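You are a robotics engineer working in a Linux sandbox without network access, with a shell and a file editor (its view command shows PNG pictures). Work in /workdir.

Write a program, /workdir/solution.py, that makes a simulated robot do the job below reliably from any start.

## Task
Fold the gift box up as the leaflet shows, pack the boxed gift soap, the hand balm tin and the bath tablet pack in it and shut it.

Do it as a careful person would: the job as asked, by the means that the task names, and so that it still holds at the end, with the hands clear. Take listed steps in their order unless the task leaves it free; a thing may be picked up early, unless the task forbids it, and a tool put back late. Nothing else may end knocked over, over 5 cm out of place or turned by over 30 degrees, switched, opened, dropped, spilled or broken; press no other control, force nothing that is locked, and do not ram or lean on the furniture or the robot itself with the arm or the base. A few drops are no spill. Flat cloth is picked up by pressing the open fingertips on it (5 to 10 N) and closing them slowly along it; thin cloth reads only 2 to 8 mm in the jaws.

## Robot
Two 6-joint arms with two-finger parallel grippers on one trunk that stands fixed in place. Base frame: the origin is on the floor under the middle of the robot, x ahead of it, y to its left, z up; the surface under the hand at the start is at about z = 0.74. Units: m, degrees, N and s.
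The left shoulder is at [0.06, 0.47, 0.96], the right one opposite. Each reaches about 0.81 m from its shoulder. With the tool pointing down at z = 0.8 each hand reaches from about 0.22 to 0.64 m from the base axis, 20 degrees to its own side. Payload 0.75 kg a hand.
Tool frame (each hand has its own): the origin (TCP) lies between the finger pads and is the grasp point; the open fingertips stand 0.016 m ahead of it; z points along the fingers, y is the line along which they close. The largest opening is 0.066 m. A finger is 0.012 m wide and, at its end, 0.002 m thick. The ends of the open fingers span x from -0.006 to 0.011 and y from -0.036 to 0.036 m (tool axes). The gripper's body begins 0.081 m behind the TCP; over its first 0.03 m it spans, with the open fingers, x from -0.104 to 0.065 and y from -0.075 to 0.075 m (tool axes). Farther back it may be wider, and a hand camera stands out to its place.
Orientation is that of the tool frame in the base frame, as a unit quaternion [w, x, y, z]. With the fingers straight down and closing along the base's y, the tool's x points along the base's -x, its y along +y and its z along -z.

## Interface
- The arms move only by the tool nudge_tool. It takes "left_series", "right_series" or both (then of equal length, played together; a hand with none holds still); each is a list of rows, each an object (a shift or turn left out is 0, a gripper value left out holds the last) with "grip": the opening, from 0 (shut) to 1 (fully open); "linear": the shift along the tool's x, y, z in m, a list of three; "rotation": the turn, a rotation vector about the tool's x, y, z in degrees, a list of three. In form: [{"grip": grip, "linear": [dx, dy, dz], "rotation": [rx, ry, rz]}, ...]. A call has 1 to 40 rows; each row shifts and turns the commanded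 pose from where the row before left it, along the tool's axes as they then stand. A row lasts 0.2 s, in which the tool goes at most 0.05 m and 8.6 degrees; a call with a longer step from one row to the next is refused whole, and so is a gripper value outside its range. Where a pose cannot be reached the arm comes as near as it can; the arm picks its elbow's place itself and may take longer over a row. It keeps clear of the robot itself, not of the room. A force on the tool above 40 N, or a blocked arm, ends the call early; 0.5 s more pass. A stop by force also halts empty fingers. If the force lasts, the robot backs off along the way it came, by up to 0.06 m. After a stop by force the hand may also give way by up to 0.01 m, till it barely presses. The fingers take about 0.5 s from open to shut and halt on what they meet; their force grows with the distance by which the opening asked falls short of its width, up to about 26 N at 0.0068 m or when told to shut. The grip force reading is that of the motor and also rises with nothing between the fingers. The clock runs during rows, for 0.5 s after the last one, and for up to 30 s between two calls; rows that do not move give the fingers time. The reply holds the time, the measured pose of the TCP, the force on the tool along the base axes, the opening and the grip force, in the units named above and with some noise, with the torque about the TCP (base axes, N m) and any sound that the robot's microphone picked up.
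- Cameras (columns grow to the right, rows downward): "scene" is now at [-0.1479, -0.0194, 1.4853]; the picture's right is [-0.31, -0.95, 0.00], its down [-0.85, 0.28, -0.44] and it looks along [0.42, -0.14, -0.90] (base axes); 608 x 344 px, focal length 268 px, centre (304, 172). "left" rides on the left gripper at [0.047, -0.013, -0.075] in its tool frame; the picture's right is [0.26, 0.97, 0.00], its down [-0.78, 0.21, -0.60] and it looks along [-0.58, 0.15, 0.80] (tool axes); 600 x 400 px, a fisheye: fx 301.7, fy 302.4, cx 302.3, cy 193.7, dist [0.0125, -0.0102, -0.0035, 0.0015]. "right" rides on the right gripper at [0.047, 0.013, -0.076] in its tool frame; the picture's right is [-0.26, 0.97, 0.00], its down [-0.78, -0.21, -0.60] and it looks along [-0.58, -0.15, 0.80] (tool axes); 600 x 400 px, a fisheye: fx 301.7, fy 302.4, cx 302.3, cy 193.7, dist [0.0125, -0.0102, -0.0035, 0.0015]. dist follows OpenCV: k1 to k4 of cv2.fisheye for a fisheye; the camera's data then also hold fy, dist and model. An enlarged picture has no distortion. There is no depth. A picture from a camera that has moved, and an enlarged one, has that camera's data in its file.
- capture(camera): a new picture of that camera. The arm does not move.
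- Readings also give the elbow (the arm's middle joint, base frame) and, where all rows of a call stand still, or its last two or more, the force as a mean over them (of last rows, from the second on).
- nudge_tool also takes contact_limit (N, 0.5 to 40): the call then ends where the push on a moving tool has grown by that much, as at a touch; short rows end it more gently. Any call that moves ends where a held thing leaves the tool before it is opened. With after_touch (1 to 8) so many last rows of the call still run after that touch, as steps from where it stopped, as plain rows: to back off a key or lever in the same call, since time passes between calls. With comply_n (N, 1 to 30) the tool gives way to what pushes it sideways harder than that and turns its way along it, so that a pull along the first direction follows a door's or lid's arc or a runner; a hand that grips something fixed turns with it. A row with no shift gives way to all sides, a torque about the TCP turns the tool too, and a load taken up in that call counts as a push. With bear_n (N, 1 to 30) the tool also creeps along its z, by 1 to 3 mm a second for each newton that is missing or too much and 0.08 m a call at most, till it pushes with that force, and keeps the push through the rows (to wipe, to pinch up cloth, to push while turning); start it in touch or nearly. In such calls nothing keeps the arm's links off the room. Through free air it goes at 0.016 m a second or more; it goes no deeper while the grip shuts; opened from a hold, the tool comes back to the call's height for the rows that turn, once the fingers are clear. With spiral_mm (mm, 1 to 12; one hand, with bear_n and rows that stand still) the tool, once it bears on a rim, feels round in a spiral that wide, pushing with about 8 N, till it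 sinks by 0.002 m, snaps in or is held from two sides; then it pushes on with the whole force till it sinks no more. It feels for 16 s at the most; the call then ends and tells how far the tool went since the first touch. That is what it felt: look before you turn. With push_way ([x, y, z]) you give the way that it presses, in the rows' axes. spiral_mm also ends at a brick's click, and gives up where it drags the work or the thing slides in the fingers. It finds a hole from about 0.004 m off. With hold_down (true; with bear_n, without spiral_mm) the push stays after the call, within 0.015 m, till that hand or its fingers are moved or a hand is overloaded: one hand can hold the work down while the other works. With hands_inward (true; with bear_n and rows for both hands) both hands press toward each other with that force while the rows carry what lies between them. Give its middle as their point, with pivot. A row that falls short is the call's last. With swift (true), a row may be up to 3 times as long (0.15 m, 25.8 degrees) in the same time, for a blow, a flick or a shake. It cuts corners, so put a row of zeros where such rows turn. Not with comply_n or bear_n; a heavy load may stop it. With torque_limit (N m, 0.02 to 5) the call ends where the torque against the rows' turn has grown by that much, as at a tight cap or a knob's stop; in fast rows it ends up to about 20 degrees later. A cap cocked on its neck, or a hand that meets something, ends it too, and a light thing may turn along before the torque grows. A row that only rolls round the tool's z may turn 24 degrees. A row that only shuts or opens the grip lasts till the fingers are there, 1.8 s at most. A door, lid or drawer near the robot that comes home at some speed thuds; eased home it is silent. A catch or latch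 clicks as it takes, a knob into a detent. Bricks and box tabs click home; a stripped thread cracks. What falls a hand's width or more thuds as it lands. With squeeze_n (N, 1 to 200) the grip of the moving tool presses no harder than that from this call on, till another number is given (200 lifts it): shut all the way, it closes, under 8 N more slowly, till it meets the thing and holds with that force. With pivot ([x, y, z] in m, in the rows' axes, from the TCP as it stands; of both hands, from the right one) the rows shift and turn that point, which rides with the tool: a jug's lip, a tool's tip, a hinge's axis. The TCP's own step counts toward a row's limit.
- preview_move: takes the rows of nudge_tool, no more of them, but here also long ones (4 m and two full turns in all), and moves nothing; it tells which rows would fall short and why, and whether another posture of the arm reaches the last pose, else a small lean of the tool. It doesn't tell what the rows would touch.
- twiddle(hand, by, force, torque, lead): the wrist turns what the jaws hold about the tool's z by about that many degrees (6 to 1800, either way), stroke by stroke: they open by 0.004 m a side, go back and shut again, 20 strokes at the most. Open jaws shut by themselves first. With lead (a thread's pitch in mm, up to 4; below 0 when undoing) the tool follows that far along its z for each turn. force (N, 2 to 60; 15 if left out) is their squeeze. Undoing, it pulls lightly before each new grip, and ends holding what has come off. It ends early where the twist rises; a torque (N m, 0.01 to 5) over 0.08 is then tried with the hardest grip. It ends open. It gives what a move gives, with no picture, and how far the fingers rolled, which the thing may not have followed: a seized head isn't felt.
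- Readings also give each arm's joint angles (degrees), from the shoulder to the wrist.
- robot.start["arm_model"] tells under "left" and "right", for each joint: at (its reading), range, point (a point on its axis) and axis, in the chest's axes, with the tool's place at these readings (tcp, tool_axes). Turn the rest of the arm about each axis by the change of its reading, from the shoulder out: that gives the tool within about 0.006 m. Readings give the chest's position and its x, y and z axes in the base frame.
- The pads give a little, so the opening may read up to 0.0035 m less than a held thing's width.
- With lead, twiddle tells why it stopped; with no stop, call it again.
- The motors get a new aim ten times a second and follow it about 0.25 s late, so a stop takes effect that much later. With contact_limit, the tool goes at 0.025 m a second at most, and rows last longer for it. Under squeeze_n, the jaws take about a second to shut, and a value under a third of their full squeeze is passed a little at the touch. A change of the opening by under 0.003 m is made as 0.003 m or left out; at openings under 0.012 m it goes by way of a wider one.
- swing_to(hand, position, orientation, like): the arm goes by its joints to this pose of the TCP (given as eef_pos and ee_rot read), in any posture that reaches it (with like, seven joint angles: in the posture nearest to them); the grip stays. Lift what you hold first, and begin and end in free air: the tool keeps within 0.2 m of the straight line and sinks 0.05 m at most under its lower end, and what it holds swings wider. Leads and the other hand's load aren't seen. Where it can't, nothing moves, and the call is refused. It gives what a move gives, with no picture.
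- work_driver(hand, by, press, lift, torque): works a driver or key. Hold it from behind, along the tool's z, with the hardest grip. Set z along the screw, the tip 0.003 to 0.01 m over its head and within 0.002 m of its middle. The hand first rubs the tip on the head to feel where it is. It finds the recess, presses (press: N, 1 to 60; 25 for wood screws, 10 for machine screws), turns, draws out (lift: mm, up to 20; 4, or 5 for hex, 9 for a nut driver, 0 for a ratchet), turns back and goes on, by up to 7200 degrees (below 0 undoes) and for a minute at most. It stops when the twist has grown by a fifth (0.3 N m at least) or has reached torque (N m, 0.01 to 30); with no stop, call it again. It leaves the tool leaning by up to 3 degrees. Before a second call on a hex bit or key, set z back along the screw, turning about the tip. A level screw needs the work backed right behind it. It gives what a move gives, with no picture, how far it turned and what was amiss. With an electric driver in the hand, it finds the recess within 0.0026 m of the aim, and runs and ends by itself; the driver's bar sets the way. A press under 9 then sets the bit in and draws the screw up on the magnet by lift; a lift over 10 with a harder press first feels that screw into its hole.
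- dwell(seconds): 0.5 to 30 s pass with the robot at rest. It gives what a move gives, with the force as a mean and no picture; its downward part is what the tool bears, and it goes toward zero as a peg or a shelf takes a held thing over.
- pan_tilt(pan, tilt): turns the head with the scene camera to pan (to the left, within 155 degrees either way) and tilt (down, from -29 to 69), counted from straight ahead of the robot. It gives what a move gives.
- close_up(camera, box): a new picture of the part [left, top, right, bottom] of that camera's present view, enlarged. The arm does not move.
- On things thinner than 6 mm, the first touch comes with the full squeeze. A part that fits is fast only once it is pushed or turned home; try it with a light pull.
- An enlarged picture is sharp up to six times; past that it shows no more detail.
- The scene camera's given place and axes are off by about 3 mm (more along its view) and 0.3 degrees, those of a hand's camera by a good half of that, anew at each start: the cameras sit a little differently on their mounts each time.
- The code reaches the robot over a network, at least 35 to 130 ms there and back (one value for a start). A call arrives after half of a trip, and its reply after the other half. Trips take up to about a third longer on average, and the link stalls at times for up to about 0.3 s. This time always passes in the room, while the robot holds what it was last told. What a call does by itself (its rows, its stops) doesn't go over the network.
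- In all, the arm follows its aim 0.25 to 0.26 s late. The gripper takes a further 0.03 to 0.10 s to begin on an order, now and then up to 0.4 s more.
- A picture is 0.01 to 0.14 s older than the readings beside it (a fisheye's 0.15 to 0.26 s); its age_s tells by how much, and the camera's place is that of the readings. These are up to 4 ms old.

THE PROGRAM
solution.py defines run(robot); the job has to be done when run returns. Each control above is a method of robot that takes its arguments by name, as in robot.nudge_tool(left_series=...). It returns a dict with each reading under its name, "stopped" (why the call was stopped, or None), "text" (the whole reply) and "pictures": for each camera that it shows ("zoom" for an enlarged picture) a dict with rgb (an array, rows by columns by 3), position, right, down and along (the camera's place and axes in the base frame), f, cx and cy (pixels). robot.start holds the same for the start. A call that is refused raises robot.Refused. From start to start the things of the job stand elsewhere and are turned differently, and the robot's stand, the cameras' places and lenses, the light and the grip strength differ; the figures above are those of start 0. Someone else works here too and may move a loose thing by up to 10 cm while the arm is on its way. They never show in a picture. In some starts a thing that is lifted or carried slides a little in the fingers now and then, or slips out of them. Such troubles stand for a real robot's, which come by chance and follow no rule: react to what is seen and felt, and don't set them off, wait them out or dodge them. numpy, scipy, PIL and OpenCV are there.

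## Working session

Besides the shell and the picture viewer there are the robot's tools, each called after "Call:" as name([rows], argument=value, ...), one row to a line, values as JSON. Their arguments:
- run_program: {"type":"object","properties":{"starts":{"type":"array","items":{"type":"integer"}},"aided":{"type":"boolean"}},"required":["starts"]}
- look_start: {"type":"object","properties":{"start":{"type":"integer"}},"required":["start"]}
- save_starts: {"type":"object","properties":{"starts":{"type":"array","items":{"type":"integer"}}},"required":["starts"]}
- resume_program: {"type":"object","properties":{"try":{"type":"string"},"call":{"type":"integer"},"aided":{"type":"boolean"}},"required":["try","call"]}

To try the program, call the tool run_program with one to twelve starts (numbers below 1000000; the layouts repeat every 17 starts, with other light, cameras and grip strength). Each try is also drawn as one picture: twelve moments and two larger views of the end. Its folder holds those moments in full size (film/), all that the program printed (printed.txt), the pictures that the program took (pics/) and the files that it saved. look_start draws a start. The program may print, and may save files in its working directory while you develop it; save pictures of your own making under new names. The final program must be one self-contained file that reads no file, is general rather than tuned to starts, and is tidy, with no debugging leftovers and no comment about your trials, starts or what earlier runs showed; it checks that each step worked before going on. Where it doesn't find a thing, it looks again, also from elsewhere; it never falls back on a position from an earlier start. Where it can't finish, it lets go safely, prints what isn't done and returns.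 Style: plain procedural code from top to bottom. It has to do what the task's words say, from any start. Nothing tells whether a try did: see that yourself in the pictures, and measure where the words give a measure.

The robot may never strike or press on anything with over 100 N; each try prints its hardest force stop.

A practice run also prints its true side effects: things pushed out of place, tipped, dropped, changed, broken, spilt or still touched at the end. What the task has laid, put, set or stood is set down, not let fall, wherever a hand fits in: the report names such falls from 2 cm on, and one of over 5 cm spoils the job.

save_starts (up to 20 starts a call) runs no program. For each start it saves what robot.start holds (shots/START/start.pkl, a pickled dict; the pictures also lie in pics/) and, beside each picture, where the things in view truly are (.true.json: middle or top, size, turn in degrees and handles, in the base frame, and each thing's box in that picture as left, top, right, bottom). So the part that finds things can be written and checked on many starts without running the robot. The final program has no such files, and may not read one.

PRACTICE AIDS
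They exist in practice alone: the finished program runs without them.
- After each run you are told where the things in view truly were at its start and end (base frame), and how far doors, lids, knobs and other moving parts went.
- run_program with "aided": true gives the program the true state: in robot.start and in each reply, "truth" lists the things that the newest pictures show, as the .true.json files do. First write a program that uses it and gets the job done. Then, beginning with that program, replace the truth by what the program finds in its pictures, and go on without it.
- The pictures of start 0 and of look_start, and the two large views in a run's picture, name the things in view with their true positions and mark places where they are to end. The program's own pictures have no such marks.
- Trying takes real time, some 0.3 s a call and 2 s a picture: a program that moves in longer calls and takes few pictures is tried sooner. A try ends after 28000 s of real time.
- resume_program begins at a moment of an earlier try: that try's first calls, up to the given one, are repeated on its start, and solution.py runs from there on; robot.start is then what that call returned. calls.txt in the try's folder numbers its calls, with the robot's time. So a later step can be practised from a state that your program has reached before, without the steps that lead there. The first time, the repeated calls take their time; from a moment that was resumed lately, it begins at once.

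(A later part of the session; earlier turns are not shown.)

Call:
run_program(starts=[34,35,36,37,38,39,40,41,42,43,44,45], aided=true)

```text
start 34: the program ran to its end; ended at 978 s after 557 calls; force stops 0; side effects: none; picture: runs/064_start34/film.png
truly, at the start (base frame, m): gift box middle [0.376, 0.085, 0.741], turned 24.0 degrees; boxed gift soap middle [0.491, -0.199, 0.751], turned -79.0 degrees; gift box inside top [0.376, 0.086, 0.743], turned 24.0 degrees; hand balm tin middle [0.28, -0.199, 0.75], turned 32.0 degrees; bath tablet pack middle [0.378, -0.204, 0.75], turned 92.0 degrees; gift box left side middle [0.273, 0.038, 0.741], turned to -0.0 degrees (shut 90.0, open 0.0); gift box back wall middle [0.332, 0.183, 0.741], turned to -0.0 degrees (shut 90.0, open 0.0); gift box left back ear middle [0.229, 0.137, 0.741], turned to 0.0 degrees (shut 90.0, open 0.0); gift box front wall middle [0.421, -0.014, 0.741], turned to -0.0 degrees (shut 90.0, open 0.0); gift box right side middle [0.48, 0.131, 0.741], turned to -0.0 degrees (shut 90.0, open 0.0); gift box left front ear middle [0.317, -0.06, 0.741], turned to -0.0 degrees (shut 90.0, open 0.0); gift box right back ear middle [0.435, 0.229, 0.741], turned to 0.0 degrees (shut 90.0, open 0.0); gift box wall top middle [0.433, -0.041, 0.741], turned to -0.0 degrees (shut 90.0, open 0.0); gift box lid middle [0.29, 0.277, 0.741], turned to 0.0 degrees (shut 90.0, open 0.0); gift box inner wall middle [0.445, -0.068, 0.741], turned to -0.0 degrees (shut 90.0, open 0.0); gift box left lid wing middle [0.195, 0.239, 0.741], turned to 0.0 degrees (shut 90.0, open 0.0)
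truly, at the end (base frame, m): gift box middle [0.331, -0.027, 0.741], turned -9.0 degrees; boxed gift soap middle [0.364, -0.006, 0.754], turned -11.0 degrees; gift box inside top [0.331, -0.026, 0.743], turned -9.0 degrees; bath tablet pack middle [0.305, -0.054, 0.753], turned -9.0 degrees; gift box wall top middle [0.32, -0.105, 0.795], turned to 90.0 degrees (shut 90.0, open 0.0); gift box front wall middle [0.319, -0.108, 0.768], turned to 89.5 degrees (shut 90.0, open 0.0); gift box right front ear middle [0.376, -0.113, 0.768], turned to 89.6 degrees (shut 90.0, open 0.0); gift box inner wall middle [0.32, -0.101, 0.768], turned to 89.2 degrees (shut 90.0, open 0.0); gift box lid flap middle [0.321, -0.098, 0.766], turned to 87.3 degrees (shut 90.0, open 0.0)
truly, parts that move: gift box left side turns from 90 (shut) to 0 (open) degrees: -0 at the start, -0 to 157.8 on the way, 89.5 at the end; gift box back wall turns from 90 (shut) to 0 (open) degrees: -0 at the start, -0.5 to 90.5 on the way, 89.8 at the end; gift box left back ear turns from 90 (shut) to 0 (open) degrees: 0 at the start, -68.2 to 145 on the way, 89.6 at the end; gift box front wall turns from 90 (shut) to 0 (open) degrees: -0 at the start, -0 to 90.5 on the way, 89.5 at the end; gift box right side turns from 90 (shut) to 0 (open) degrees: -0 at the start, -0 to 157.3 on the way, 89.9 at the end; gift box left front ear turns from 90 (shut) to 0 (open) degrees: -0 at the start, -68.3 to 147.7 on the way, 89.6 at the end; gift box right back ear turns from 90 (shut) to 0 (open) degrees: 0 at the start, -62.3 to 146.5 on the way, 89.6 at the end; gift box wall top turns from 90 (shut) to 0 (open) degrees: -0 at the start, -0 to 96.6 on the way, 90 at the end

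start 35: the program ran to its end; ended at 1058 s after 621 calls; force stops 0; side effects: none; picture: runs/064_start35/film.png
truly, at the start (base frame, m): gift box middle [0.466, 0.253, 0.741], turned -2.0 degrees; boxed gift soap middle [0.305, 0.032, 0.751], turned -40.0 degrees; gift box inside top [0.466, 0.255, 0.743], turned -2.0 degrees; hand balm tin middle [0.484, -0.071, 0.75], turned 73.0 degrees; bath tablet pack middle [0.529, -0.213, 0.75], turned -110.0 degrees; gift box back wall middle [0.47, 0.361, 0.741], turned to -0.0 degrees (shut 90.0, open 0.0); gift box left side middle [0.353, 0.256, 0.741], turned to -0.0 degrees (shut 90.0, open 0.0); gift box left back ear middle [0.357, 0.364, 0.741], turned to 0.0 degrees (shut 90.0, open 0.0); gift box front wall middle [0.463, 0.145, 0.741], turned to -0.0 degrees (shut 90.0, open 0.0); gift box right side middle [0.579, 0.249, 0.741], turned to -0.0 degrees (shut 90.0, open 0.0); gift box left front ear middle [0.35, 0.149, 0.741], turned to -0.0 degrees (shut 90.0, open 0.0); gift box wall top middle [0.462, 0.115, 0.741], turned to -0.0 degrees (shut 90.0, open 0.0); gift box right back ear middle [0.582, 0.357, 0.741], turned to 0.0 degrees (shut 90.0, open 0.0); gift box right front ear middle [0.576, 0.142, 0.741], turned to -0.0 degrees (shut 90.0, open 0.0); gift box inner wall middle [0.461, 0.085, 0.741], turned to -0.0 degrees (shut 90.0, open 0.0); gift box lid middle [0.473, 0.464, 0.741], turned to 0.0 degrees (shut 90.0, open 0.0)
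truly, at the end (base frame, m): gift box middle [0.333, -0.027, 0.741], turned -9.0 degrees; gift box inside top [0.334, -0.026, 0.743], turned -9.0 degrees; hand balm tin middle [0.3, 0.004, 0.753], turned 66.0 degrees; bath tablet pack middle [0.306, -0.05, 0.753], turned 170.0 degrees; gift box wall top middle [0.321, -0.105, 0.795], turned to 90.3 degrees (shut 90.0, open 0.0); gift box front wall middle [0.32, -0.108, 0.768], turned to 89.5 degrees (shut 90.0, open 0.0); gift box right front ear middle [0.377, -0.114, 0.768], turned to 89.6 degrees (shut 90.0, open 0.0); gift box inner wall middle [0.321, -0.101, 0.768], turned to 89.0 degrees (shut 90.0, open 0.0); gift box lid flap middle [0.322, -0.097, 0.773], turned to 87.6 degrees (shut 90.0, open 0.0); gift box left front ear middle [0.264, -0.096, 0.768], turned to 89.6 degrees (shut 90.0, open 0.0)
truly, parts that move: gift box back wall turns from 90 (shut) to 0 (open) degrees: -0 at the start, -1.2 to 90.4 on the way, 90.1 at the end; gift box left side turns from 90 (shut) to 0 (open) degrees: -0 at the start, -0 to 157.6 on the way, 90 at the end; gift box left back ear turns from 90 (shut) to 0 (open) degrees: 0 at the start, -67.8 to 148.2 on the way, 89.7 at the end; gift box front wall turns from 90 (shut) to 0 (open) degrees: -0 at the start, -0 to 90.5 on the way, 89.5 at the end; gift box right side turns from 90 (shut) to 0 (open) degrees: -0 at the start, -0 to 158 on the way, 90 at the end; gift box left front ear turns from 90 (shut) to 0 (open) degrees: -0 at the start, -67.8 to 146.4 on the way, 89.6 at the end; gift box wall top turns from 90 (shut) to 0 (open) degrees: -0 at the start, -0 to 96.5 on the way, 90.3 at the end; gift box right back ear turns from 90 (shut) to 0 (open) degrees: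 0 at the start, -63.7 to 146.9 on the way, 89.7 at the end

start 36: the program ran to its end; ended at 953 s after 563 calls; force stops 0; side effects: none; picture: runs/064_start36/film.png
truly, at the start (base frame, m): gift box middle [0.354, 0.102, 0.741], turned 14.0 degrees; boxed gift soap middle [0.263, -0.189, 0.751], turned 111.0 degrees; gift box inside top [0.353, 0.104, 0.743], turned 14.0 degrees; hand balm tin middle [0.387, -0.298, 0.75], turned 64.0 degrees; bath tablet pack middle [0.572, -0.225, 0.75], turned 180.0 degrees; gift box left side middle [0.244, 0.074, 0.741], turned to -0.0 degrees (shut 90.0, open 0.0); gift box back wall middle [0.327, 0.207, 0.741], turned to -0.0 degrees (shut 90.0, open 0.0); gift box front wall middle [0.381, -0.003, 0.741], turned to -0.0 degrees (shut 90.0, open 0.0); gift box right side middle [0.463, 0.13, 0.741], turned to -0.0 degrees (shut 90.0, open 0.0); gift box wall top middle [0.388, -0.032, 0.741], turned to -0.0 degrees (shut 90.0, open 0.0); gift box left back ear middle [0.218, 0.178, 0.741], turned to 0.0 degrees (shut 90.0, open 0.0); gift box left front ear middle [0.271, -0.03, 0.741], turned to -0.0 degrees (shut 90.0, open 0.0); gift box right back ear middle [0.437, 0.234, 0.741], turned to 0.0 degrees (shut 90.0, open 0.0); gift box right front ear middle [0.49, 0.026, 0.741], turned to -0.0 degrees (shut 90.0, open 0.0); gift box inner wall middle [0.395, -0.06, 0.741], turned to -0.0 degrees (shut 90.0, open 0.0); gift box lid middle [0.301, 0.307, 0.741], turned to 0.0 degrees (shut 90.0, open 0.0)
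truly, at the end (base frame, m): gift box middle [0.33, -0.026, 0.741], turned -8.0 degrees; boxed gift soap middle [0.357, -0.007, 0.754], turned 171.0 degrees; gift box inside top [0.33, -0.025, 0.743], turned -8.0 degrees; bath tablet pack middle [0.309, -0.053, 0.753], turned 171.0 degrees; gift box wall top middle [0.318, -0.104, 0.794], turned to 90.6 degrees (shut 90.0, open 0.0); gift box front wall middle [0.318, -0.107, 0.768], turned to 89.5 degrees (shut 90.0, open 0.0); gift box right front ear middle [0.375, -0.112, 0.768], turned to 89.6 degrees (shut 90.0, open 0.0); gift box inner wall middle [0.319, -0.1, 0.768], turned to 88.6 degrees (shut 90.0, open 0.0); gift box lid flap middle [0.32, -0.096, 0.773], turned to 87.5 degrees (shut 90.0, open 0.0)
truly, parts that move: gift box left side turns from 90 (shut) to 0 (open) degrees: -0 at the start, -0 to 153.3 on the way, 89.6 at the end; gift box back wall turns from 90 (shut) to 0 (open) degrees: -0 at the start, -1 to 90.5 on the way, 90.2 at the end; gift box front wall turns from 90 (shut) to 0 (open) degrees: -0 at the start, -0 to 90.5 on the way, 89.5 at the end; gift box right side turns from 90 (shut) to 0 (open) degrees: -0 at the start, -0 to 155.6 on the way, 89.7 at the end; gift box wall top turns from 90 (shut) to 0 (open) degrees: -0 at the start, -0 to 97 on the way, 90.6 at the end; gift box left back ear turns from 90 (shut) to 0 (open) degrees: 0 at the start, -53.7 to 145.5 on the way, 89.8 at the end; gift box left front ear turns from 90 (shut) to 0 (open) degrees: -0 at the start, -53.7 to 147.7 on the way, 89.6 at the end; gift box right back ear turns from 90 (shut) to 0 (open) degrees: 0 at the start, -60.8 to 145.9 on the way, 89.8 at the end

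start 37: the program ran to its end; ended at 1006 s after 589 calls; force stops 0; side effects: none; picture: runs/064_start37/film.png
truly, at the start (base frame, m): gift box middle [0.389, 0.151, 0.741], turned -1.0 degrees; boxed gift soap middle [0.328, -0.149, 0.751], turned -31.0 degrees; gift box inside top [0.389, 0.153, 0.743], turned -1.0 degrees; hand balm tin middle [0.611, -0.178, 0.75], turned 78.0 degrees; bath tablet pack middle [0.514, -0.096, 0.75], turned 101.0 degrees; gift box left side middle [0.276, 0.153, 0.741], turned to -0.0 degrees (shut 90.0, open 0.0); gift box left back ear middle [0.279, 0.261, 0.741], turned to 0.0 degrees (shut 90.0, open 0.0); gift box back wall middle [0.392, 0.259, 0.741], turned to -0.0 degrees (shut 90.0, open 0.0); gift box left front ear middle [0.274, 0.046, 0.741], turned to -0.0 degrees (shut 90.0, open 0.0); gift box front wall middle [0.387, 0.043, 0.741], turned to -0.0 degrees (shut 90.0, open 0.0); gift box inner wall middle [0.386, -0.017, 0.741], turned to -0.0 degrees (shut 90.0, open 0.0); gift box wall top middle [0.386, 0.013, 0.741], turned to -0.0 degrees (shut 90.0, open 0.0); gift box right side middle [0.503, 0.148, 0.741], turned to -0.0 degrees (shut 90.0, open 0.0); gift box left lid wing middle [0.292, 0.368, 0.741], turned to 0.0 degrees (shut 90.0, open 0.0); gift box lid middle [0.394, 0.362, 0.741], turned to 0.0 degrees (shut 90.0, open 0.0); gift box right back ear middle [0.505, 0.256, 0.741], turned to 0.0 degrees (shut 90.0, open 0.0)
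truly, at the end (base frame, m): gift box middle [0.327, -0.026, 0.741], turned -9.0 degrees; gift box inside top [0.328, -0.025, 0.743], turned -9.0 degrees; hand balm tin middle [0.292, 0.004, 0.753], turned 40.0 degrees; bath tablet pack middle [0.303, -0.051, 0.753], turned -9.0 degrees; gift box wall top middle [0.314, -0.104, 0.795], turned to 90.3 degrees (shut 90.0, open 0.0); gift box front wall middle [0.314, -0.107, 0.768], turned to 89.5 degrees (shut 90.0, open 0.0); gift box right front ear middle [0.371, -0.113, 0.768], turned to 89.6 degrees (shut 90.0, open 0.0); gift box inner wall middle [0.315, -0.1, 0.768], turned to 88.9 degrees (shut 90.0, open 0.0); gift box lid flap middle [0.316, -0.096, 0.774], turned to 87.8 degrees (shut 90.0, open 0.0)
truly, parts that move: gift box left side turns from 90 (shut) to 0 (open) degrees: -0 at the start, -0 to 153.8 on the way, 89.5 at the end; gift box left back ear turns from 90 (shut) to 0 (open) degrees: 0 at the start, -55.2 to 144.9 on the way, 90 at the end; gift box back wall turns from 90 (shut) to 0 (open) degrees: -0 at the start, -0.9 to 90.5 on the way, 90.4 at the end; gift box left front ear turns from 90 (shut) to 0 (open) degrees: -0 at the start, -55.3 to 149.1 on the way, 89.6 at the end; gift box front wall turns from 90 (shut) to 0 (open) degrees: -0 at the start, -0 to 90.5 on the way, 89.5 at the end; gift box inner wall turns from 90 (shut) to 0 (open) degrees: -0 at the start, -0 to 109.4 on the way, 88.9 at the end; gift box wall top turns from 90 (shut) to 0 (open) degrees: -0 at the start, -0 to 96.7 on the way, 90.3 at the end; gift box right side turns from 90 (shut) to 0 (open) degrees: -0 at the start, -0 to 157 on the way, 89.7 at the end

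start 38: the program ran to its end; ended at 1074 s after 624 calls; force stops 0; side effects: none; picture: runs/064_start38/film.png
truly, at the start (base frame, m): gift box middle [0.427, 0.158, 0.741], turned 24.0 degrees; boxed gift soap middle [0.305, -0.138, 0.751], turned 32.0 degrees; gift box inside top [0.426, 0.159, 0.743], turned 24.0 degrees; hand balm tin middle [0.549, -0.092, 0.75], turned -13.0 degrees; bath tablet pack middle [0.427, -0.269, 0.75], turned 9.0 degrees; gift box left side middle [0.324, 0.111, 0.741], turned to -0.0 degrees (shut 90.0, open 0.0); gift box left back ear middle [0.28, 0.209, 0.741], turned to 0.0 degrees (shut 90.0, open 0.0); gift box back wall middle [0.383, 0.256, 0.741], turned to -0.0 degrees (shut 90.0, open 0.0); gift box left front ear middle [0.368, 0.013, 0.741], turned to -0.0 degrees (shut 90.0, open 0.0); gift box front wall middle [0.471, 0.059, 0.741], turned to -0.0 degrees (shut 90.0, open 0.0); gift box wall top middle [0.484, 0.032, 0.741], turned to -0.0 degrees (shut 90.0, open 0.0); gift box left lid wing middle [0.246, 0.312, 0.741], turned to 0.0 degrees (shut 90.0, open 0.0); gift box lid middle [0.341, 0.35, 0.741], turned to 0.0 degrees (shut 90.0, open 0.0); gift box right side middle [0.53, 0.204, 0.741], turned to -0.0 degrees (shut 90.0, open 0.0); gift box inner wall middle [0.496, 0.005, 0.741], turned to -0.0 degrees (shut 90.0, open 0.0); gift box right back ear middle [0.486, 0.302, 0.741], turned to 0.0 degrees (shut 90.0, open 0.0)
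truly, at the end (base frame, m): gift box middle [0.326, -0.023, 0.741], turned -9.0 degrees; boxed gift soap middle [0.356, -0.006, 0.754], turned 170.0 degrees; gift box inside top [0.326, -0.022, 0.743], turned -9.0 degrees; hand balm tin middle [0.296, 0.008, 0.753], turned -22.0 degrees; bath tablet pack middle [0.301, -0.05, 0.753], turned -10.0 degrees; gift box wall top middle [0.314, -0.101, 0.795], turned to 90.4 degrees (shut 90.0, open 0.0); gift box front wall middle [0.313, -0.104, 0.768], turned to 89.5 degrees (shut 90.0, open 0.0); gift box right front ear middle [0.37, -0.11, 0.768], turned to 89.6 degrees (shut 90.0, open 0.0); gift box inner wall middle [0.314, -0.097, 0.768], turned to 88.9 degrees (shut 90.0, open 0.0); gift box lid flap middle [0.315, -0.093, 0.774], turned to 87.7 degrees (shut 90.0, open 0.0); gift box left front ear middle [0.257, -0.092, 0.768], turned to 89.6 degrees (shut 90.0, open 0.0); gift box left back ear middle [0.282, 0.063, 0.768], turned to 89.5 degrees (shut 90.0, open 0.0)
truly, parts that move: gift box left side turns from 90 (shut) to 0 (open) degrees: -0 at the start, -0 to 153.6 on the way, 89.5 at the end; gift box left back ear turns from 90 (shut) to 0 (open) degrees: 0 at the start, -54.8 to 144.9 on the way, 89.5 at the end; gift box back wall turns from 90 (shut) to 0 (open) degrees: -0 at the start, -0.8 to 90.5 on the way, 90.4 at the end; gift box left front ear turns from 90 (shut) to 0 (open) degrees: -0 at the start, -54.8 to 150.2 on the way, 89.6 at the end; gift box front wall turns from 90 (shut) to 0 (open) degrees: -0 at the start, -0 to 90.5 on the way, 89.5 at the end; gift box wall top turns from 90 (shut) to 0 (open) degrees: -0 at the start, -0 to 96.7 on the way, 90.4 at the end; gift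 box left lid wing turns from 90 (shut) to 0 (open) degrees: 0 at the start, 0 to 169.7 on the way, 99.7 at the end; gift box lid turns from 90 (shut) to 0 (open) degrees: 0 at the start, -6.7 to 92.2 on the way, 91.9 at the end

start 39: the program ran to its end; ended at 1117 s after 646 calls; force stops 0; side effects: none; picture: runs/064_start39/film.png
truly, at the start (base frame, m): gift box middle [0.288, 0.135, 0.741], turned 2.0 degrees; boxed gift soap middle [0.311, -0.141, 0.751], turned 177.0 degrees; gift box inside top [0.288, 0.137, 0.743], turned 2.0 degrees; hand balm tin middle [0.437, -0.065, 0.75], turned -41.0 degrees; bath tablet pack middle [0.535, -0.107, 0.75], turned -155.0 degrees; gift box inner wall middle [0.293, -0.032, 0.741], turned to -0.0 degrees (shut 90.0, open 0.0); gift box wall top middle [0.292, -0.003, 0.741], turned to -0.0 degrees (shut 90.0, open 0.0); gift box front wall middle [0.291, 0.027, 0.741], turned to -0.0 degrees (shut 90.0, open 0.0); gift box right front ear middle [0.404, 0.031, 0.741], turned to -0.0 degrees (shut 90.0, open 0.0); gift box left front ear middle [0.178, 0.025, 0.741], turned to -0.0 degrees (shut 90.0, open 0.0); gift box right side middle [0.401, 0.139, 0.741], turned to -0.0 degrees (shut 90.0, open 0.0); gift box back wall middle [0.284, 0.244, 0.741], turned to -0.0 degrees (shut 90.0, open 0.0); gift box right back ear middle [0.397, 0.246, 0.741], turned to 0.0 degrees (shut 90.0, open 0.0); gift box left side middle [0.175, 0.132, 0.741], turned to -0.0 degrees (shut 90.0, open 0.0); gift box left back ear middle [0.172, 0.24, 0.741], turned to 0.0 degrees (shut 90.0, open 0.0); gift box lid middle [0.282, 0.346, 0.741], turned to 0.0 degrees (shut 90.0, open 0.0)
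truly, at the end (base frame, m): gift box middle [0.336, -0.029, 0.741], turned -10.0 degrees; gift box inside top [0.336, -0.028, 0.743], turned -10.0 degrees; hand balm tin middle [0.297, 0.003, 0.753], turned -161.0 degrees; bath tablet pack middle [0.311, -0.053, 0.753], turned 169.0 degrees; gift box wall top middle [0.323, -0.107, 0.795], turned to 90.4 degrees (shut 90.0, open 0.0); gift box front wall middle [0.322, -0.11, 0.768], turned to 89.5 degrees (shut 90.0, open 0.0); gift box right front ear middle [0.379, -0.116, 0.768], turned to 89.6 degrees (shut 90.0, open 0.0); leaflet middle [0.639, 0.259, 0.873], turned -74.0 degrees; gift box inner wall middle [0.323, -0.103, 0.768], turned to 88.8 degrees (shut 90.0, open 0.0); gift box lid flap middle [0.324, -0.098, 0.774], turned to 87.8 degrees (shut 90.0, open 0.0); gift box left front ear middle [0.266, -0.097, 0.768], turned to 89.6 degrees (shut 90.0, open 0.0)
truly, parts that move: gift box inner wall turns from 90 (shut) to 0 (open) degrees: -0 at the start, -0 to 109.4 on the way, 88.8 at the end; gift box wall top turns from 90 (shut) to 0 (open) degrees: -0 at the start, -0 to 97 on the way, 90.4 at the end; gift box front wall turns from 90 (shut) to 0 (open) degrees: -0 at the start, -0 to 90.5 on the way, 89.5 at the end; gift box right front ear turns from 90 (shut) to 0 (open) degrees: -0 at the start, -65.5 to 146.6 on the way, 89.6 at the end; gift box left front ear turns from 90 (shut) to 0 (open) degrees: -0 at the start, -57.5 to 149.9 on the way, 89.6 at the end; gift box right side turns from 90 (shut) to 0 (open) degrees: -0 at the start, -0 to 157 on the way, 89.8 at the end; gift box back wall turns from 90 (shut) to 0 (open) degrees: -0 at the start, -0.9 to 90.5 on the way, 90.4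 at the end; gift box right back ear turns from 90 (shut) to 0 (open) degrees: 0 at the start, -63.5 to 146.3 on the way, 90 at the end

start 40: the program ran to its end; ended at 1014 s after 610 calls; force stops 0; side effects: none; picture: runs/064_start40/film.png
truly, at the start (base frame, m): gift box middle [0.37, 0.148, 0.741], turned -17.0 degrees; boxed gift soap middle [0.508, -0.176, 0.751], turned 136.0 degrees; gift box inside top [0.371, 0.15, 0.743], turned -17.0 degrees; hand balm tin middle [0.544, 0.026, 0.75], turned 80.0 degrees; bath tablet pack middle [0.398, -0.21, 0.75], turned 55.0 degrees; gift box back wall middle [0.402, 0.252, 0.741], turned to -0.0 degrees (shut 90.0, open 0.0); gift box left side middle [0.262, 0.181, 0.741], turned to -0.0 degrees (shut 90.0, open 0.0); gift box left back ear middle [0.294, 0.284, 0.741], turned to 0.0 degrees (shut 90.0, open 0.0); gift box inner wall middle [0.321, -0.012, 0.741], turned to -0.0 degrees (shut 90.0, open 0.0); gift box right side middle [0.479, 0.115, 0.741], turned to -0.0 degrees (shut 90.0, open 0.0); gift box right back ear middle [0.51, 0.218, 0.741], turned to 0.0 degrees (shut 90.0, open 0.0); gift box front wall middle [0.339, 0.045, 0.741], turned to -0.0 degrees (shut 90.0, open 0.0); gift box lid middle [0.432, 0.35, 0.741], turned to 0.0 degrees (shut 90.0, open 0.0); gift box wall top middle [0.33, 0.016, 0.741], turned to -0.0 degrees (shut 90.0, open 0.0); gift box left lid wing middle [0.335, 0.383, 0.741], turned to 0.0 degrees (shut 90.0, open 0.0); gift box left front ear middle [0.231, 0.078, 0.741], turned to -0.0 degrees (shut 90.0, open 0.0)
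truly, at the end (base frame, m): gift box middle [0.327, -0.023, 0.741], turned -8.0 degrees; boxed gift soap middle [0.359, -0.006, 0.754], turned 172.0 degrees; gift box inside top [0.328, -0.021, 0.743], turned -8.0 degrees; hand balm tin middle [0.29, 0.009, 0.753], turned -64.0 degrees; bath tablet pack middle [0.301, -0.048, 0.753], turned -9.0 degrees; gift box wall top middle [0.317, -0.101, 0.795], turned to 90.1 degrees (shut 90.0, open 0.0); gift box front wall middle [0.316, -0.104, 0.768], turned to 89.5 degrees (shut 90.0, open 0.0); gift box right front ear middle [0.374, -0.109, 0.768], turned to 89.6 degrees (shut 90.0, open 0.0); gift box inner wall middle [0.317, -0.097, 0.768], turned to 89.1 degrees (shut 90.0, open 0.0); gift box lid flap middle [0.318, -0.094, 0.766], turned to 87.7 degrees (shut 90.0, open 0.0)
truly, parts that move: gift box back wall turns from 90 (shut) to 0 (open) degrees: -0 at the start, -1.3 to 90.5 on the way, 90.4 at the end; gift box left side turns from 90 (shut) to 0 (open) degrees: -0 at the start, -0 to 157.8 on the way, 89.5 at the end; gift box left back ear turns from 90 (shut) to 0 (open) degrees: 0 at the start, -68.2 to 145.2 on the way, 89.6 at the end; gift box inner wall turns from 90 (shut) to 0 (open) degrees: -0 at the start, -0 to 109.2 on the way, 89.1 at the end; gift box right side turns from 90 (shut) to 0 (open) degrees: -0 at the start, -0 to 157.8 on the way, 89.8 at the end; gift box right back ear turns from 90 (shut) to 0 (open) degrees: 0 at the start, -63.7 to 146 on the way, 89.9 at the end; gift box front wall turns from 90 (shut) to 0 (open) degrees: -0 at the start, -0 to 90.5 on the way, 89.5 at the end; gift box lid turns from 90 (shut) to 0 (open) degrees: 0 at the start, -6 to 92.5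 on the way, 92.5 at the end

start 41: the program ran to its end; ended at 1149 s after 646 calls; force stops 0; side effects: none; picture: runs/064_start41/film.png
truly, at the start (base frame, m): gift box middle [0.336, 0.16, 0.741], turned -8.0 degrees; boxed gift soap middle [0.311, -0.268, 0.751], turned -115.0 degrees; gift box inside top [0.336, 0.162, 0.743], turned -8.0 degrees; hand balm tin middle [0.322, -0.125, 0.75], turned 97.0 degrees; bath tablet pack middle [0.397, -0.135, 0.75], turned 84.0 degrees; gift box front wall middle [0.321, 0.053, 0.741], turned to -0.0 degrees (shut 90.0, open 0.0); gift box wall top middle [0.317, 0.023, 0.741], turned to -0.0 degrees (shut 90.0, open 0.0); gift box left side middle [0.224, 0.176, 0.741], turned to -0.0 degrees (shut 90.0, open 0.0); gift box right side middle [0.448, 0.145, 0.741], turned to -0.0 degrees (shut 90.0, open 0.0); gift box inner wall middle [0.312, -0.006, 0.741], turned to -0.0 degrees (shut 90.0, open 0.0); gift box left front ear middle [0.209, 0.069, 0.741], turned to -0.0 degrees (shut 90.0, open 0.0); gift box right front ear middle [0.433, 0.038, 0.741], turned to -0.0 degrees (shut 90.0, open 0.0); gift box back wall middle [0.351, 0.267, 0.741], turned to -0.0 degrees (shut 90.0, open 0.0); gift box left back ear middle [0.239, 0.282, 0.741], turned to 0.0 degrees (shut 90.0, open 0.0); gift box right back ear middle [0.462, 0.251, 0.741], turned to 0.0 degrees (shut 90.0, open 0.0); leaflet middle [0.601, 0.233, 0.873], turned -89.0 degrees
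truly, at the end (base frame, m): gift box middle [0.329, -0.022, 0.741], turned -9.0 degrees; boxed gift soap middle [0.356, -0.004, 0.754], turned -8.0 degrees; gift box inside top [0.329, -0.021, 0.743], turned -9.0 degrees; bath tablet pack middle [0.303, -0.049, 0.753], turned -10.0 degrees; gift box wall top middle [0.317, -0.1, 0.795], turned to 89.6 degrees (shut 90.0, open 0.0); leaflet middle [0.601, 0.233, 0.873], turned -89.0 degrees; gift box front wall middle [0.316, -0.103, 0.768], turned to 89.5 degrees (shut 90.0, open 0.0); gift box right front ear middle [0.374, -0.109, 0.768], turned to 89.6 degrees (shut 90.0, open 0.0); gift box inner wall middle [0.318, -0.096, 0.768], turned to 89.7 degrees (shut 90.0, open 0.0); gift box lid flap middle [0.318, -0.092, 0.773], turned to 87.6 degrees (shut 90.0, open 0.0); gift box left front ear middle [0.26, -0.091, 0.768], turned to 89.6 degrees (shut 90.0, open 0.0)
truly, parts that move: gift box front wall turns from 90 (shut) to 0 (open) degrees: -0 at the start, -0 to 90.5 on the way, 89.5 at the end; gift box wall top turns from 90 (shut) to 0 (open) degrees: -0 at the start, -0 to 97.1 on the way, 89.6 at the end; gift box left side turns from 90 (shut) to 0 (open) degrees: -0 at the start, -0 to 154.7 on the way, 89.7 at the end; gift box right side turns from 90 (shut) to 0 (open) degrees: -0 at the start, -0 to 157.7 on the way, 89.6 at the end; gift box inner wall turns from 90 (shut) to 0 (open) degrees: -0 at the start, -0 to 109.5 on the way, 89.7 at the end; gift box left front ear turns from 90 (shut) to 0 (open) degrees: -0 at the start, -58.4 to 148 on the way, 89.6 at the end; gift box right front ear turns from 90 (shut) to 0 (open) degrees: -0 at the start, -68 to 143.8 on the way, 89.6 at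 the end; gift box back wall turns from 90 (shut) to 0 (open) degrees: -0 at the start, -0.8 to 90.5 on the way, 90.3 at the end

start 42: the program ran to its end; ended at 1433 s after 765 calls; force stops 0; side effects: none; picture: runs/064_start42/film.png
truly, at the start (base frame, m): gift box middle [0.41, 0.122, 0.741], turned -14.0 degrees; boxed gift soap middle [0.356, -0.182, 0.751], turned -155.0 degrees; gift box inside top [0.41, 0.124, 0.743], turned -14.0 degrees; hand balm tin middle [0.338, -0.267, 0.75], turned -72.0 degrees; bath tablet pack middle [0.533, -0.154, 0.75], turned -1.0 degrees; gift box inner wall middle [0.37, -0.041, 0.741], turned to -0.0 degrees (shut 90.0, open 0.0); gift box wall top middle [0.377, -0.012, 0.741], turned to -0.0 degrees (shut 90.0, open 0.0); gift box front wall middle [0.384, 0.017, 0.741], turned to -0.0 degrees (shut 90.0, open 0.0); gift box right front ear middle [0.494, -0.009, 0.741], turned to -0.0 degrees (shut 90.0, open 0.0); gift box left front ear middle [0.275, 0.044, 0.741], turned to -0.0 degrees (shut 90.0, open 0.0); gift box left side middle [0.3, 0.149, 0.741], turned to -0.0 degrees (shut 90.0, open 0.0); gift box left back ear middle [0.325, 0.253, 0.741], turned to 0.0 degrees (shut 90.0, open 0.0); gift box back wall middle [0.435, 0.227, 0.741], turned to -0.0 degrees (shut 90.0, open 0.0); gift box right side middle [0.52, 0.095, 0.741], turned to -0.0 degrees (shut 90.0, open 0.0); gift box left lid wing middle [0.361, 0.355, 0.741], turned to 0.0 degrees (shut 90.0, open 0.0); gift box right back ear middle [0.545, 0.2, 0.741], turned to 0.0 degrees (shut 90.0, open 0.0)
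truly, at the end (base frame, m): gift box middle [0.331, -0.023, 0.741], turned -9.0 degrees; gift box inside top [0.331, -0.021, 0.743], turned -9.0 degrees; bath tablet pack middle [0.305, -0.048, 0.753], turned -9.0 degrees; gift box wall top middle [0.319, -0.101, 0.794], turned to 90.5 degrees (shut 90.0, open 0.0); gift box front wall middle [0.318, -0.104, 0.768], turned to 89.5 degrees (shut 90.0, open 0.0); gift box right front ear middle [0.375, -0.109, 0.768], turned to 89.6 degrees (shut 90.0, open 0.0); gift box lid flap middle [0.32, -0.092, 0.775], turned to 88.3 degrees (shut 90.0, open 0.0); gift box inner wall middle [0.319, -0.097, 0.768], turned to 88.7 degrees (shut 90.0, open 0.0); gift box left front ear middle [0.262, -0.092, 0.768], turned to 89.6 degrees (shut 90.0, open 0.0)
truly, parts that move: gift box inner wall turns from 90 (shut) to 0 (open) degrees: -0 at the start, -0 to 109.4 on the way, 88.7 at the end; gift box wall top turns from 90 (shut) to 0 (open) degrees: -0 at the start, -0 to 96.8 on the way, 90.5 at the end; gift box front wall turns from 90 (shut) to 0 (open) degrees: -0 at the start, -0 to 90.5 on the way, 89.5 at the end; gift box right front ear turns from 90 (shut) to 0 (open) degrees: -0 at the start, -67.6 to 143 on the way, 89.6 at the end; gift box left front ear turns from 90 (shut) to 0 (open) degrees: -0 at the start, -54.6 to 149.5 on the way, 89.6 at the end; gift box left side turns from 90 (shut) to 0 (open) degrees: -0 at the start, -0 to 153.6 on the way, 89.8 at the end; gift box left back ear turns from 90 (shut) to 0 (open) degrees: 0 at the start, -54.6 to 146.6 on the way, 90 at the end; gift box back wall turns from 90 (shut) to 0 (open) degrees: -0 at the start, -0.8 to 90.5 on the way, 90.5 at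 the end

start 43: the program ran to its end; ended at 938 s after 540 calls; force stops 0; side effects: none; picture: runs/064_start43/film.png
truly, at the start (base frame, m): gift box middle [0.376, 0.08, 0.741], turned 3.0 degrees; boxed gift soap middle [0.308, -0.243, 0.751], turned 0.0 degrees; gift box inside top [0.376, 0.082, 0.743], turned 3.0 degrees; hand balm tin middle [0.596, -0.162, 0.75], turned -147.0 degrees; bath tablet pack middle [0.437, -0.194, 0.75], turned 147.0 degrees; gift box left side middle [0.263, 0.074, 0.741], turned to -0.0 degrees (shut 90.0, open 0.0); gift box front wall middle [0.383, -0.028, 0.741], turned to -0.0 degrees (shut 90.0, open 0.0); gift box wall top middle [0.384, -0.058, 0.741], turned to -0.0 degrees (shut 90.0, open 0.0); gift box left front ear middle [0.27, -0.034, 0.741], turned to -0.0 degrees (shut 90.0, open 0.0); gift box back wall middle [0.37, 0.188, 0.741], turned to -0.0 degrees (shut 90.0, open 0.0); gift box right side middle [0.489, 0.087, 0.741], turned to -0.0 degrees (shut 90.0, open 0.0); gift box inner wall middle [0.386, -0.087, 0.741], turned to -0.0 degrees (shut 90.0, open 0.0); gift box left back ear middle [0.257, 0.181, 0.741], turned to 0.0 degrees (shut 90.0, open 0.0); gift box right front ear middle [0.495, -0.021, 0.741], turned to -0.0 degrees (shut 90.0, open 0.0); gift box right back ear middle [0.483, 0.194, 0.741], turned to 0.0 degrees (shut 90.0, open 0.0); gift box lid middle [0.364, 0.291, 0.741], turned to 0.0 degrees (shut 90.0, open 0.0)
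truly, at the end (base frame, m): gift box middle [0.324, -0.024, 0.741], turned -8.0 degrees; boxed gift soap middle [0.355, -0.006, 0.754], turned 171.0 degrees; gift box inside top [0.324, -0.022, 0.743], turned -8.0 degrees; hand balm tin middle [0.292, 0.009, 0.753], turned 174.0 degrees; bath tablet pack middle [0.298, -0.048, 0.753], turned -8.0 degrees; gift box wall top middle [0.313, -0.102, 0.795], turned to 89.5 degrees (shut 90.0, open 0.0); gift box front wall middle [0.313, -0.105, 0.768], turned to 89.5 degrees (shut 90.0, open 0.0); gift box right front ear middle [0.37, -0.11, 0.768], turned to 89.6 degrees (shut 90.0, open 0.0); gift box inner wall middle [0.314, -0.098, 0.768], turned to 89.7 degrees (shut 90.0, open 0.0); gift box lid flap middle [0.314, -0.093, 0.774], turned to 87.8 degrees (shut 90.0, open 0.0); gift box left front ear middle [0.256, -0.093, 0.768], turned to 89.6 degrees (shut 90.0, open 0.0); gift box left back ear middle [0.278, 0.062, 0.768], turned to 89.5 degrees (shut 90.0, open 0.0)
truly, parts that move: gift box left side turns from 90 (shut) to 0 (open) degrees: -0 at the start, -0 to 153.9 on the way, 89.5 at the end; gift box front wall turns from 90 (shut) to 0 (open) degrees: -0 at the start, -0 to 90.5 on the way, 89.5 at the end; gift box wall top turns from 90 (shut) to 0 (open) degrees: -0 at the start, -0 to 97 on the way, 89.5 at the end; gift box left front ear turns from 90 (shut) to 0 (open) degrees: -0 at the start, -55.7 to 146.8 on the way, 89.6 at the end; gift box back wall turns from 90 (shut) to 0 (open) degrees: -0 at the start, -1 to 90.5 on the way, 90.3 at the end; gift box right side turns from 90 (shut) to 0 (open) degrees: -0 at the start, -0 to 155.3 on the way, 90 at the end; gift box inner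 wall turns from 90 (shut) to 0 (open) degrees: -0 at the start, -0 to 109.5 on the way, 89.7 at the end; gift box left back ear turns from 90 (shut) to 0 (open) degrees: 0 at the start, -55.7 to 145.4 on the way, 89.5 at the end

start 44: the program ran to its end; ended at 406 s after 359 calls; force stops 0; side effects: none; picture: runs/064_start44/film.png
truly, at the start (base frame, m): gift box middle [0.414, 0.246, 0.741], turned 1.0 degrees; boxed gift soap middle [0.27, -0.099, 0.751], turned 109.0 degrees; gift box inside top [0.414, 0.248, 0.743], turned 1.0 degrees; hand balm tin middle [0.509, -0.038, 0.75], turned -21.0 degrees; bath tablet pack middle [0.425, -0.127, 0.75], turned 17.0 degrees; gift box back wall middle [0.412, 0.354, 0.741], turned to -0.0 degrees (shut 90.0, open 0.0); gift box left back ear middle [0.299, 0.352, 0.741], turned to 0.0 degrees (shut 90.0, open 0.0); gift box left side middle [0.301, 0.244, 0.741], turned to -0.0 degrees (shut 90.0, open 0.0); gift box lid middle [0.411, 0.457, 0.741], turned to 0.0 degrees (shut 90.0, open 0.0); gift box right back ear middle [0.525, 0.355, 0.741], turned to 0.0 degrees (shut 90.0, open 0.0); gift box left lid wing middle [0.308, 0.459, 0.741], turned to 0.0 degrees (shut 90.0, open 0.0); gift box right side middle [0.527, 0.248, 0.741], turned to -0.0 degrees (shut 90.0, open 0.0); gift box right lid wing middle [0.513, 0.462, 0.741], turned to 0.0 degrees (shut 90.0, open 0.0); gift box front wall middle [0.415, 0.138, 0.741], turned to -0.0 degrees (shut 90.0, open 0.0); gift box left front ear middle [0.302, 0.137, 0.741], turned to -0.0 degrees (shut 90.0, open 0.0); gift box wall top middle [0.416, 0.108, 0.741], turned to -0.0 degrees (shut 90.0, open 0.0)
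truly, at the end (base frame, m): gift box middle [0.414, 0.246, 0.741], turned 1.0 degrees; boxed gift soap middle [0.218, -0.058, 0.751], turned 110.0 degrees; gift box inside top [0.414, 0.248, 0.743], turned 1.0 degrees; hand balm tin middle [0.509, -0.038, 0.75], turned -21.0 degrees; bath tablet pack middle [0.428, -0.253, 0.75], turned 17.0 degrees; gift box left lid wing middle [0.308, 0.459, 0.741], turned to 0.0 degrees (shut 90.0, open 0.0); gift box left back ear middle [0.299, 0.352, 0.741], turned to 0.0 degrees (shut 90.0, open 0.0); gift box lid middle [0.411, 0.457, 0.741], turned to 0.0 degrees (shut 90.0, open 0.0); gift box back wall middle [0.412, 0.354, 0.741], turned to -0.0 degrees (shut 90.0, open 0.0); gift box lid flap middle [0.41, 0.556, 0.741], turned to 0.0 degrees (shut 90.0, open 0.0); gift box left side middle [0.301, 0.244, 0.741], turned to -0.0 degrees (shut 90.0, open 0.0); gift box right lid wing middle [0.513, 0.462, 0.741], turned to 0.0 degrees (shut 90.0, open 0.0); gift box right back ear middle [0.525, 0.355, 0.741], turned to 0.0 degrees (shut 90.0, open 0.0); gift box right side middle [0.527, 0.248, 0.741], turned to -0.0 degrees (shut 90.0, open 0.0); gift box left front ear middle [0.302, 0.137, 0.741], turned to -0.0 degrees (shut 90.0, open 0.0); gift box front wall middle [0.415, 0.138, 0.741], turned to -0.0 degrees (shut 90.0, open 0.0)
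truly, parts that move: gift box back wall turns from 90 (shut) to 0 (open) degrees: -0 at the start, -0 to -0 on the way, -0 at the end; gift box left back ear turns from 90 (shut) to 0 (open) degrees: 0 at the start, 0 to 0 on the way, 0 at the end; gift box left side turns from 90 (shut) to 0 (open) degrees: -0 at the start, -0 to -0 on the way, -0 at the end; gift box lid turns from 90 (shut) to 0 (open) degrees: 0 at the start, 0 to 0 on the way, 0 at the end; gift box right back ear turns from 90 (shut) to 0 (open) degrees: 0 at the start, 0 to 0 on the way, 0 at the end; gift box left lid wing turns from 90 (shut) to 0 (open) degrees: 0 at the start, 0 to 0 on the way, 0 at the end; gift box right side turns from 90 (shut) to 0 (open) degrees: -0 at the start, -0 to -0 on the way, -0 at the end; gift box right lid wing turns from 90 (shut) to 0 (open) degrees: 0 at the start, 0 to 0 on the way, 0 at the end

start 45: the program ran to its end; ended at 1029 s after 605 calls; force stops 0; side effects: none; picture: runs/064_start45/film.png
truly, at the start (base frame, m): gift box middle [0.44, 0.174, 0.741], turned 11.0 degrees; boxed gift soap middle [0.36, -0.038, 0.751], turned -94.0 degrees; gift box inside top [0.439, 0.176, 0.743], turned 11.0 degrees; hand balm tin middle [0.536, -0.076, 0.75], turned -75.0 degrees; bath tablet pack middle [0.525, -0.152, 0.75], turned -16.0 degrees; gift box back wall middle [0.419, 0.28, 0.741], turned to -0.0 degrees (shut 90.0, open 0.0); gift box left front ear middle [0.349, 0.047, 0.741], turned to -0.0 degrees (shut 90.0, open 0.0); gift box left back ear middle [0.308, 0.258, 0.741], turned to 0.0 degrees (shut 90.0, open 0.0); gift box inner wall middle [0.472, 0.009, 0.741], turned to -0.0 degrees (shut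 90.0, open 0.0); gift box left side middle [0.329, 0.153, 0.741], turned to -0.0 degrees (shut 90.0, open 0.0); gift box lid middle [0.4, 0.381, 0.741], turned to 0.0 degrees (shut 90.0, open 0.0); gift box wall top middle [0.466, 0.038, 0.741], turned to -0.0 degrees (shut 90.0, open 0.0); gift box right back ear middle [0.53, 0.301, 0.741], turned to 0.0 degrees (shut 90.0, open 0.0); gift box left lid wing middle [0.299, 0.365, 0.741], turned to 0.0 degrees (shut 90.0, open 0.0); gift box front wall middle [0.46, 0.068, 0.741], turned to -0.0 degrees (shut 90.0, open 0.0); gift box right side middle [0.551, 0.195, 0.741], turned to -0.0 degrees (shut 90.0, open 0.0)
truly, at the end (base frame, m): gift box middle [0.335, -0.02, 0.741], turned -8.0 degrees; boxed gift soap middle [0.364, -0.001, 0.754], turned -10.0 degrees; gift box inside top [0.335, -0.018, 0.743], turned -8.0 degrees; hand balm tin middle [0.302, 0.007, 0.753], turned 171.0 degrees; bath tablet pack middle [0.312, -0.047, 0.753], turned 171.0 degrees; gift box wall top middle [0.324, -0.098, 0.795], turned to 89.2 degrees (shut 90.0, open 0.0); gift box front wall middle [0.324, -0.101, 0.768], turned to 89.5 degrees (shut 90.0, open 0.0); gift box right front ear middle [0.381, -0.106, 0.768], turned to 89.6 degrees (shut 90.0, open 0.0); gift box lid flap middle [0.325, -0.089, 0.776], turned to 88.3 degrees (shut 90.0, open 0.0); gift box inner wall middle [0.325, -0.094, 0.768], turned to 90.0 degrees (shut 90.0, open 0.0); gift box left front ear middle [0.267, -0.089, 0.768], turned to 89.6 degrees (shut 90.0, open 0.0)
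truly, parts that move: gift box back wall turns from 90 (shut) to 0 (open) degrees: -0 at the start, -1 to 90.5 on the way, 90.4 at the end; gift box left front ear turns from 90 (shut) to 0 (open) degrees: -0 at the start, -53 to 146.6 on the way, 89.6 at the end; gift box left back ear turns from 90 (shut) to 0 (open) degrees: 0 at the start, -52.9 to 144.4 on the way, 90 at the end; gift box inner wall turns from 90 (shut) to 0 (open) degrees: -0 at the start, -0 to 109.8 on the way, 90 at the end; gift box left side turns from 90 (shut) to 0 (open) degrees: -0 at the start, -0 to 153.1 on the way, 89.5 at the end; gift box lid turns from 90 (shut) to 0 (open) degrees: 0 at the start, -4.2 to 91.7 on the way, 91.2 at the end; gift box wall top turns from 90 (shut) to 0 (open) degrees: -0 at the start, -0 to 96.5 on the way, 89.2 at the end; gift box right back ear turns from 90 (shut) to 0 (open) degrees: 0 at the start, -63.6 to 144.7 on the way, 90 at the end
```

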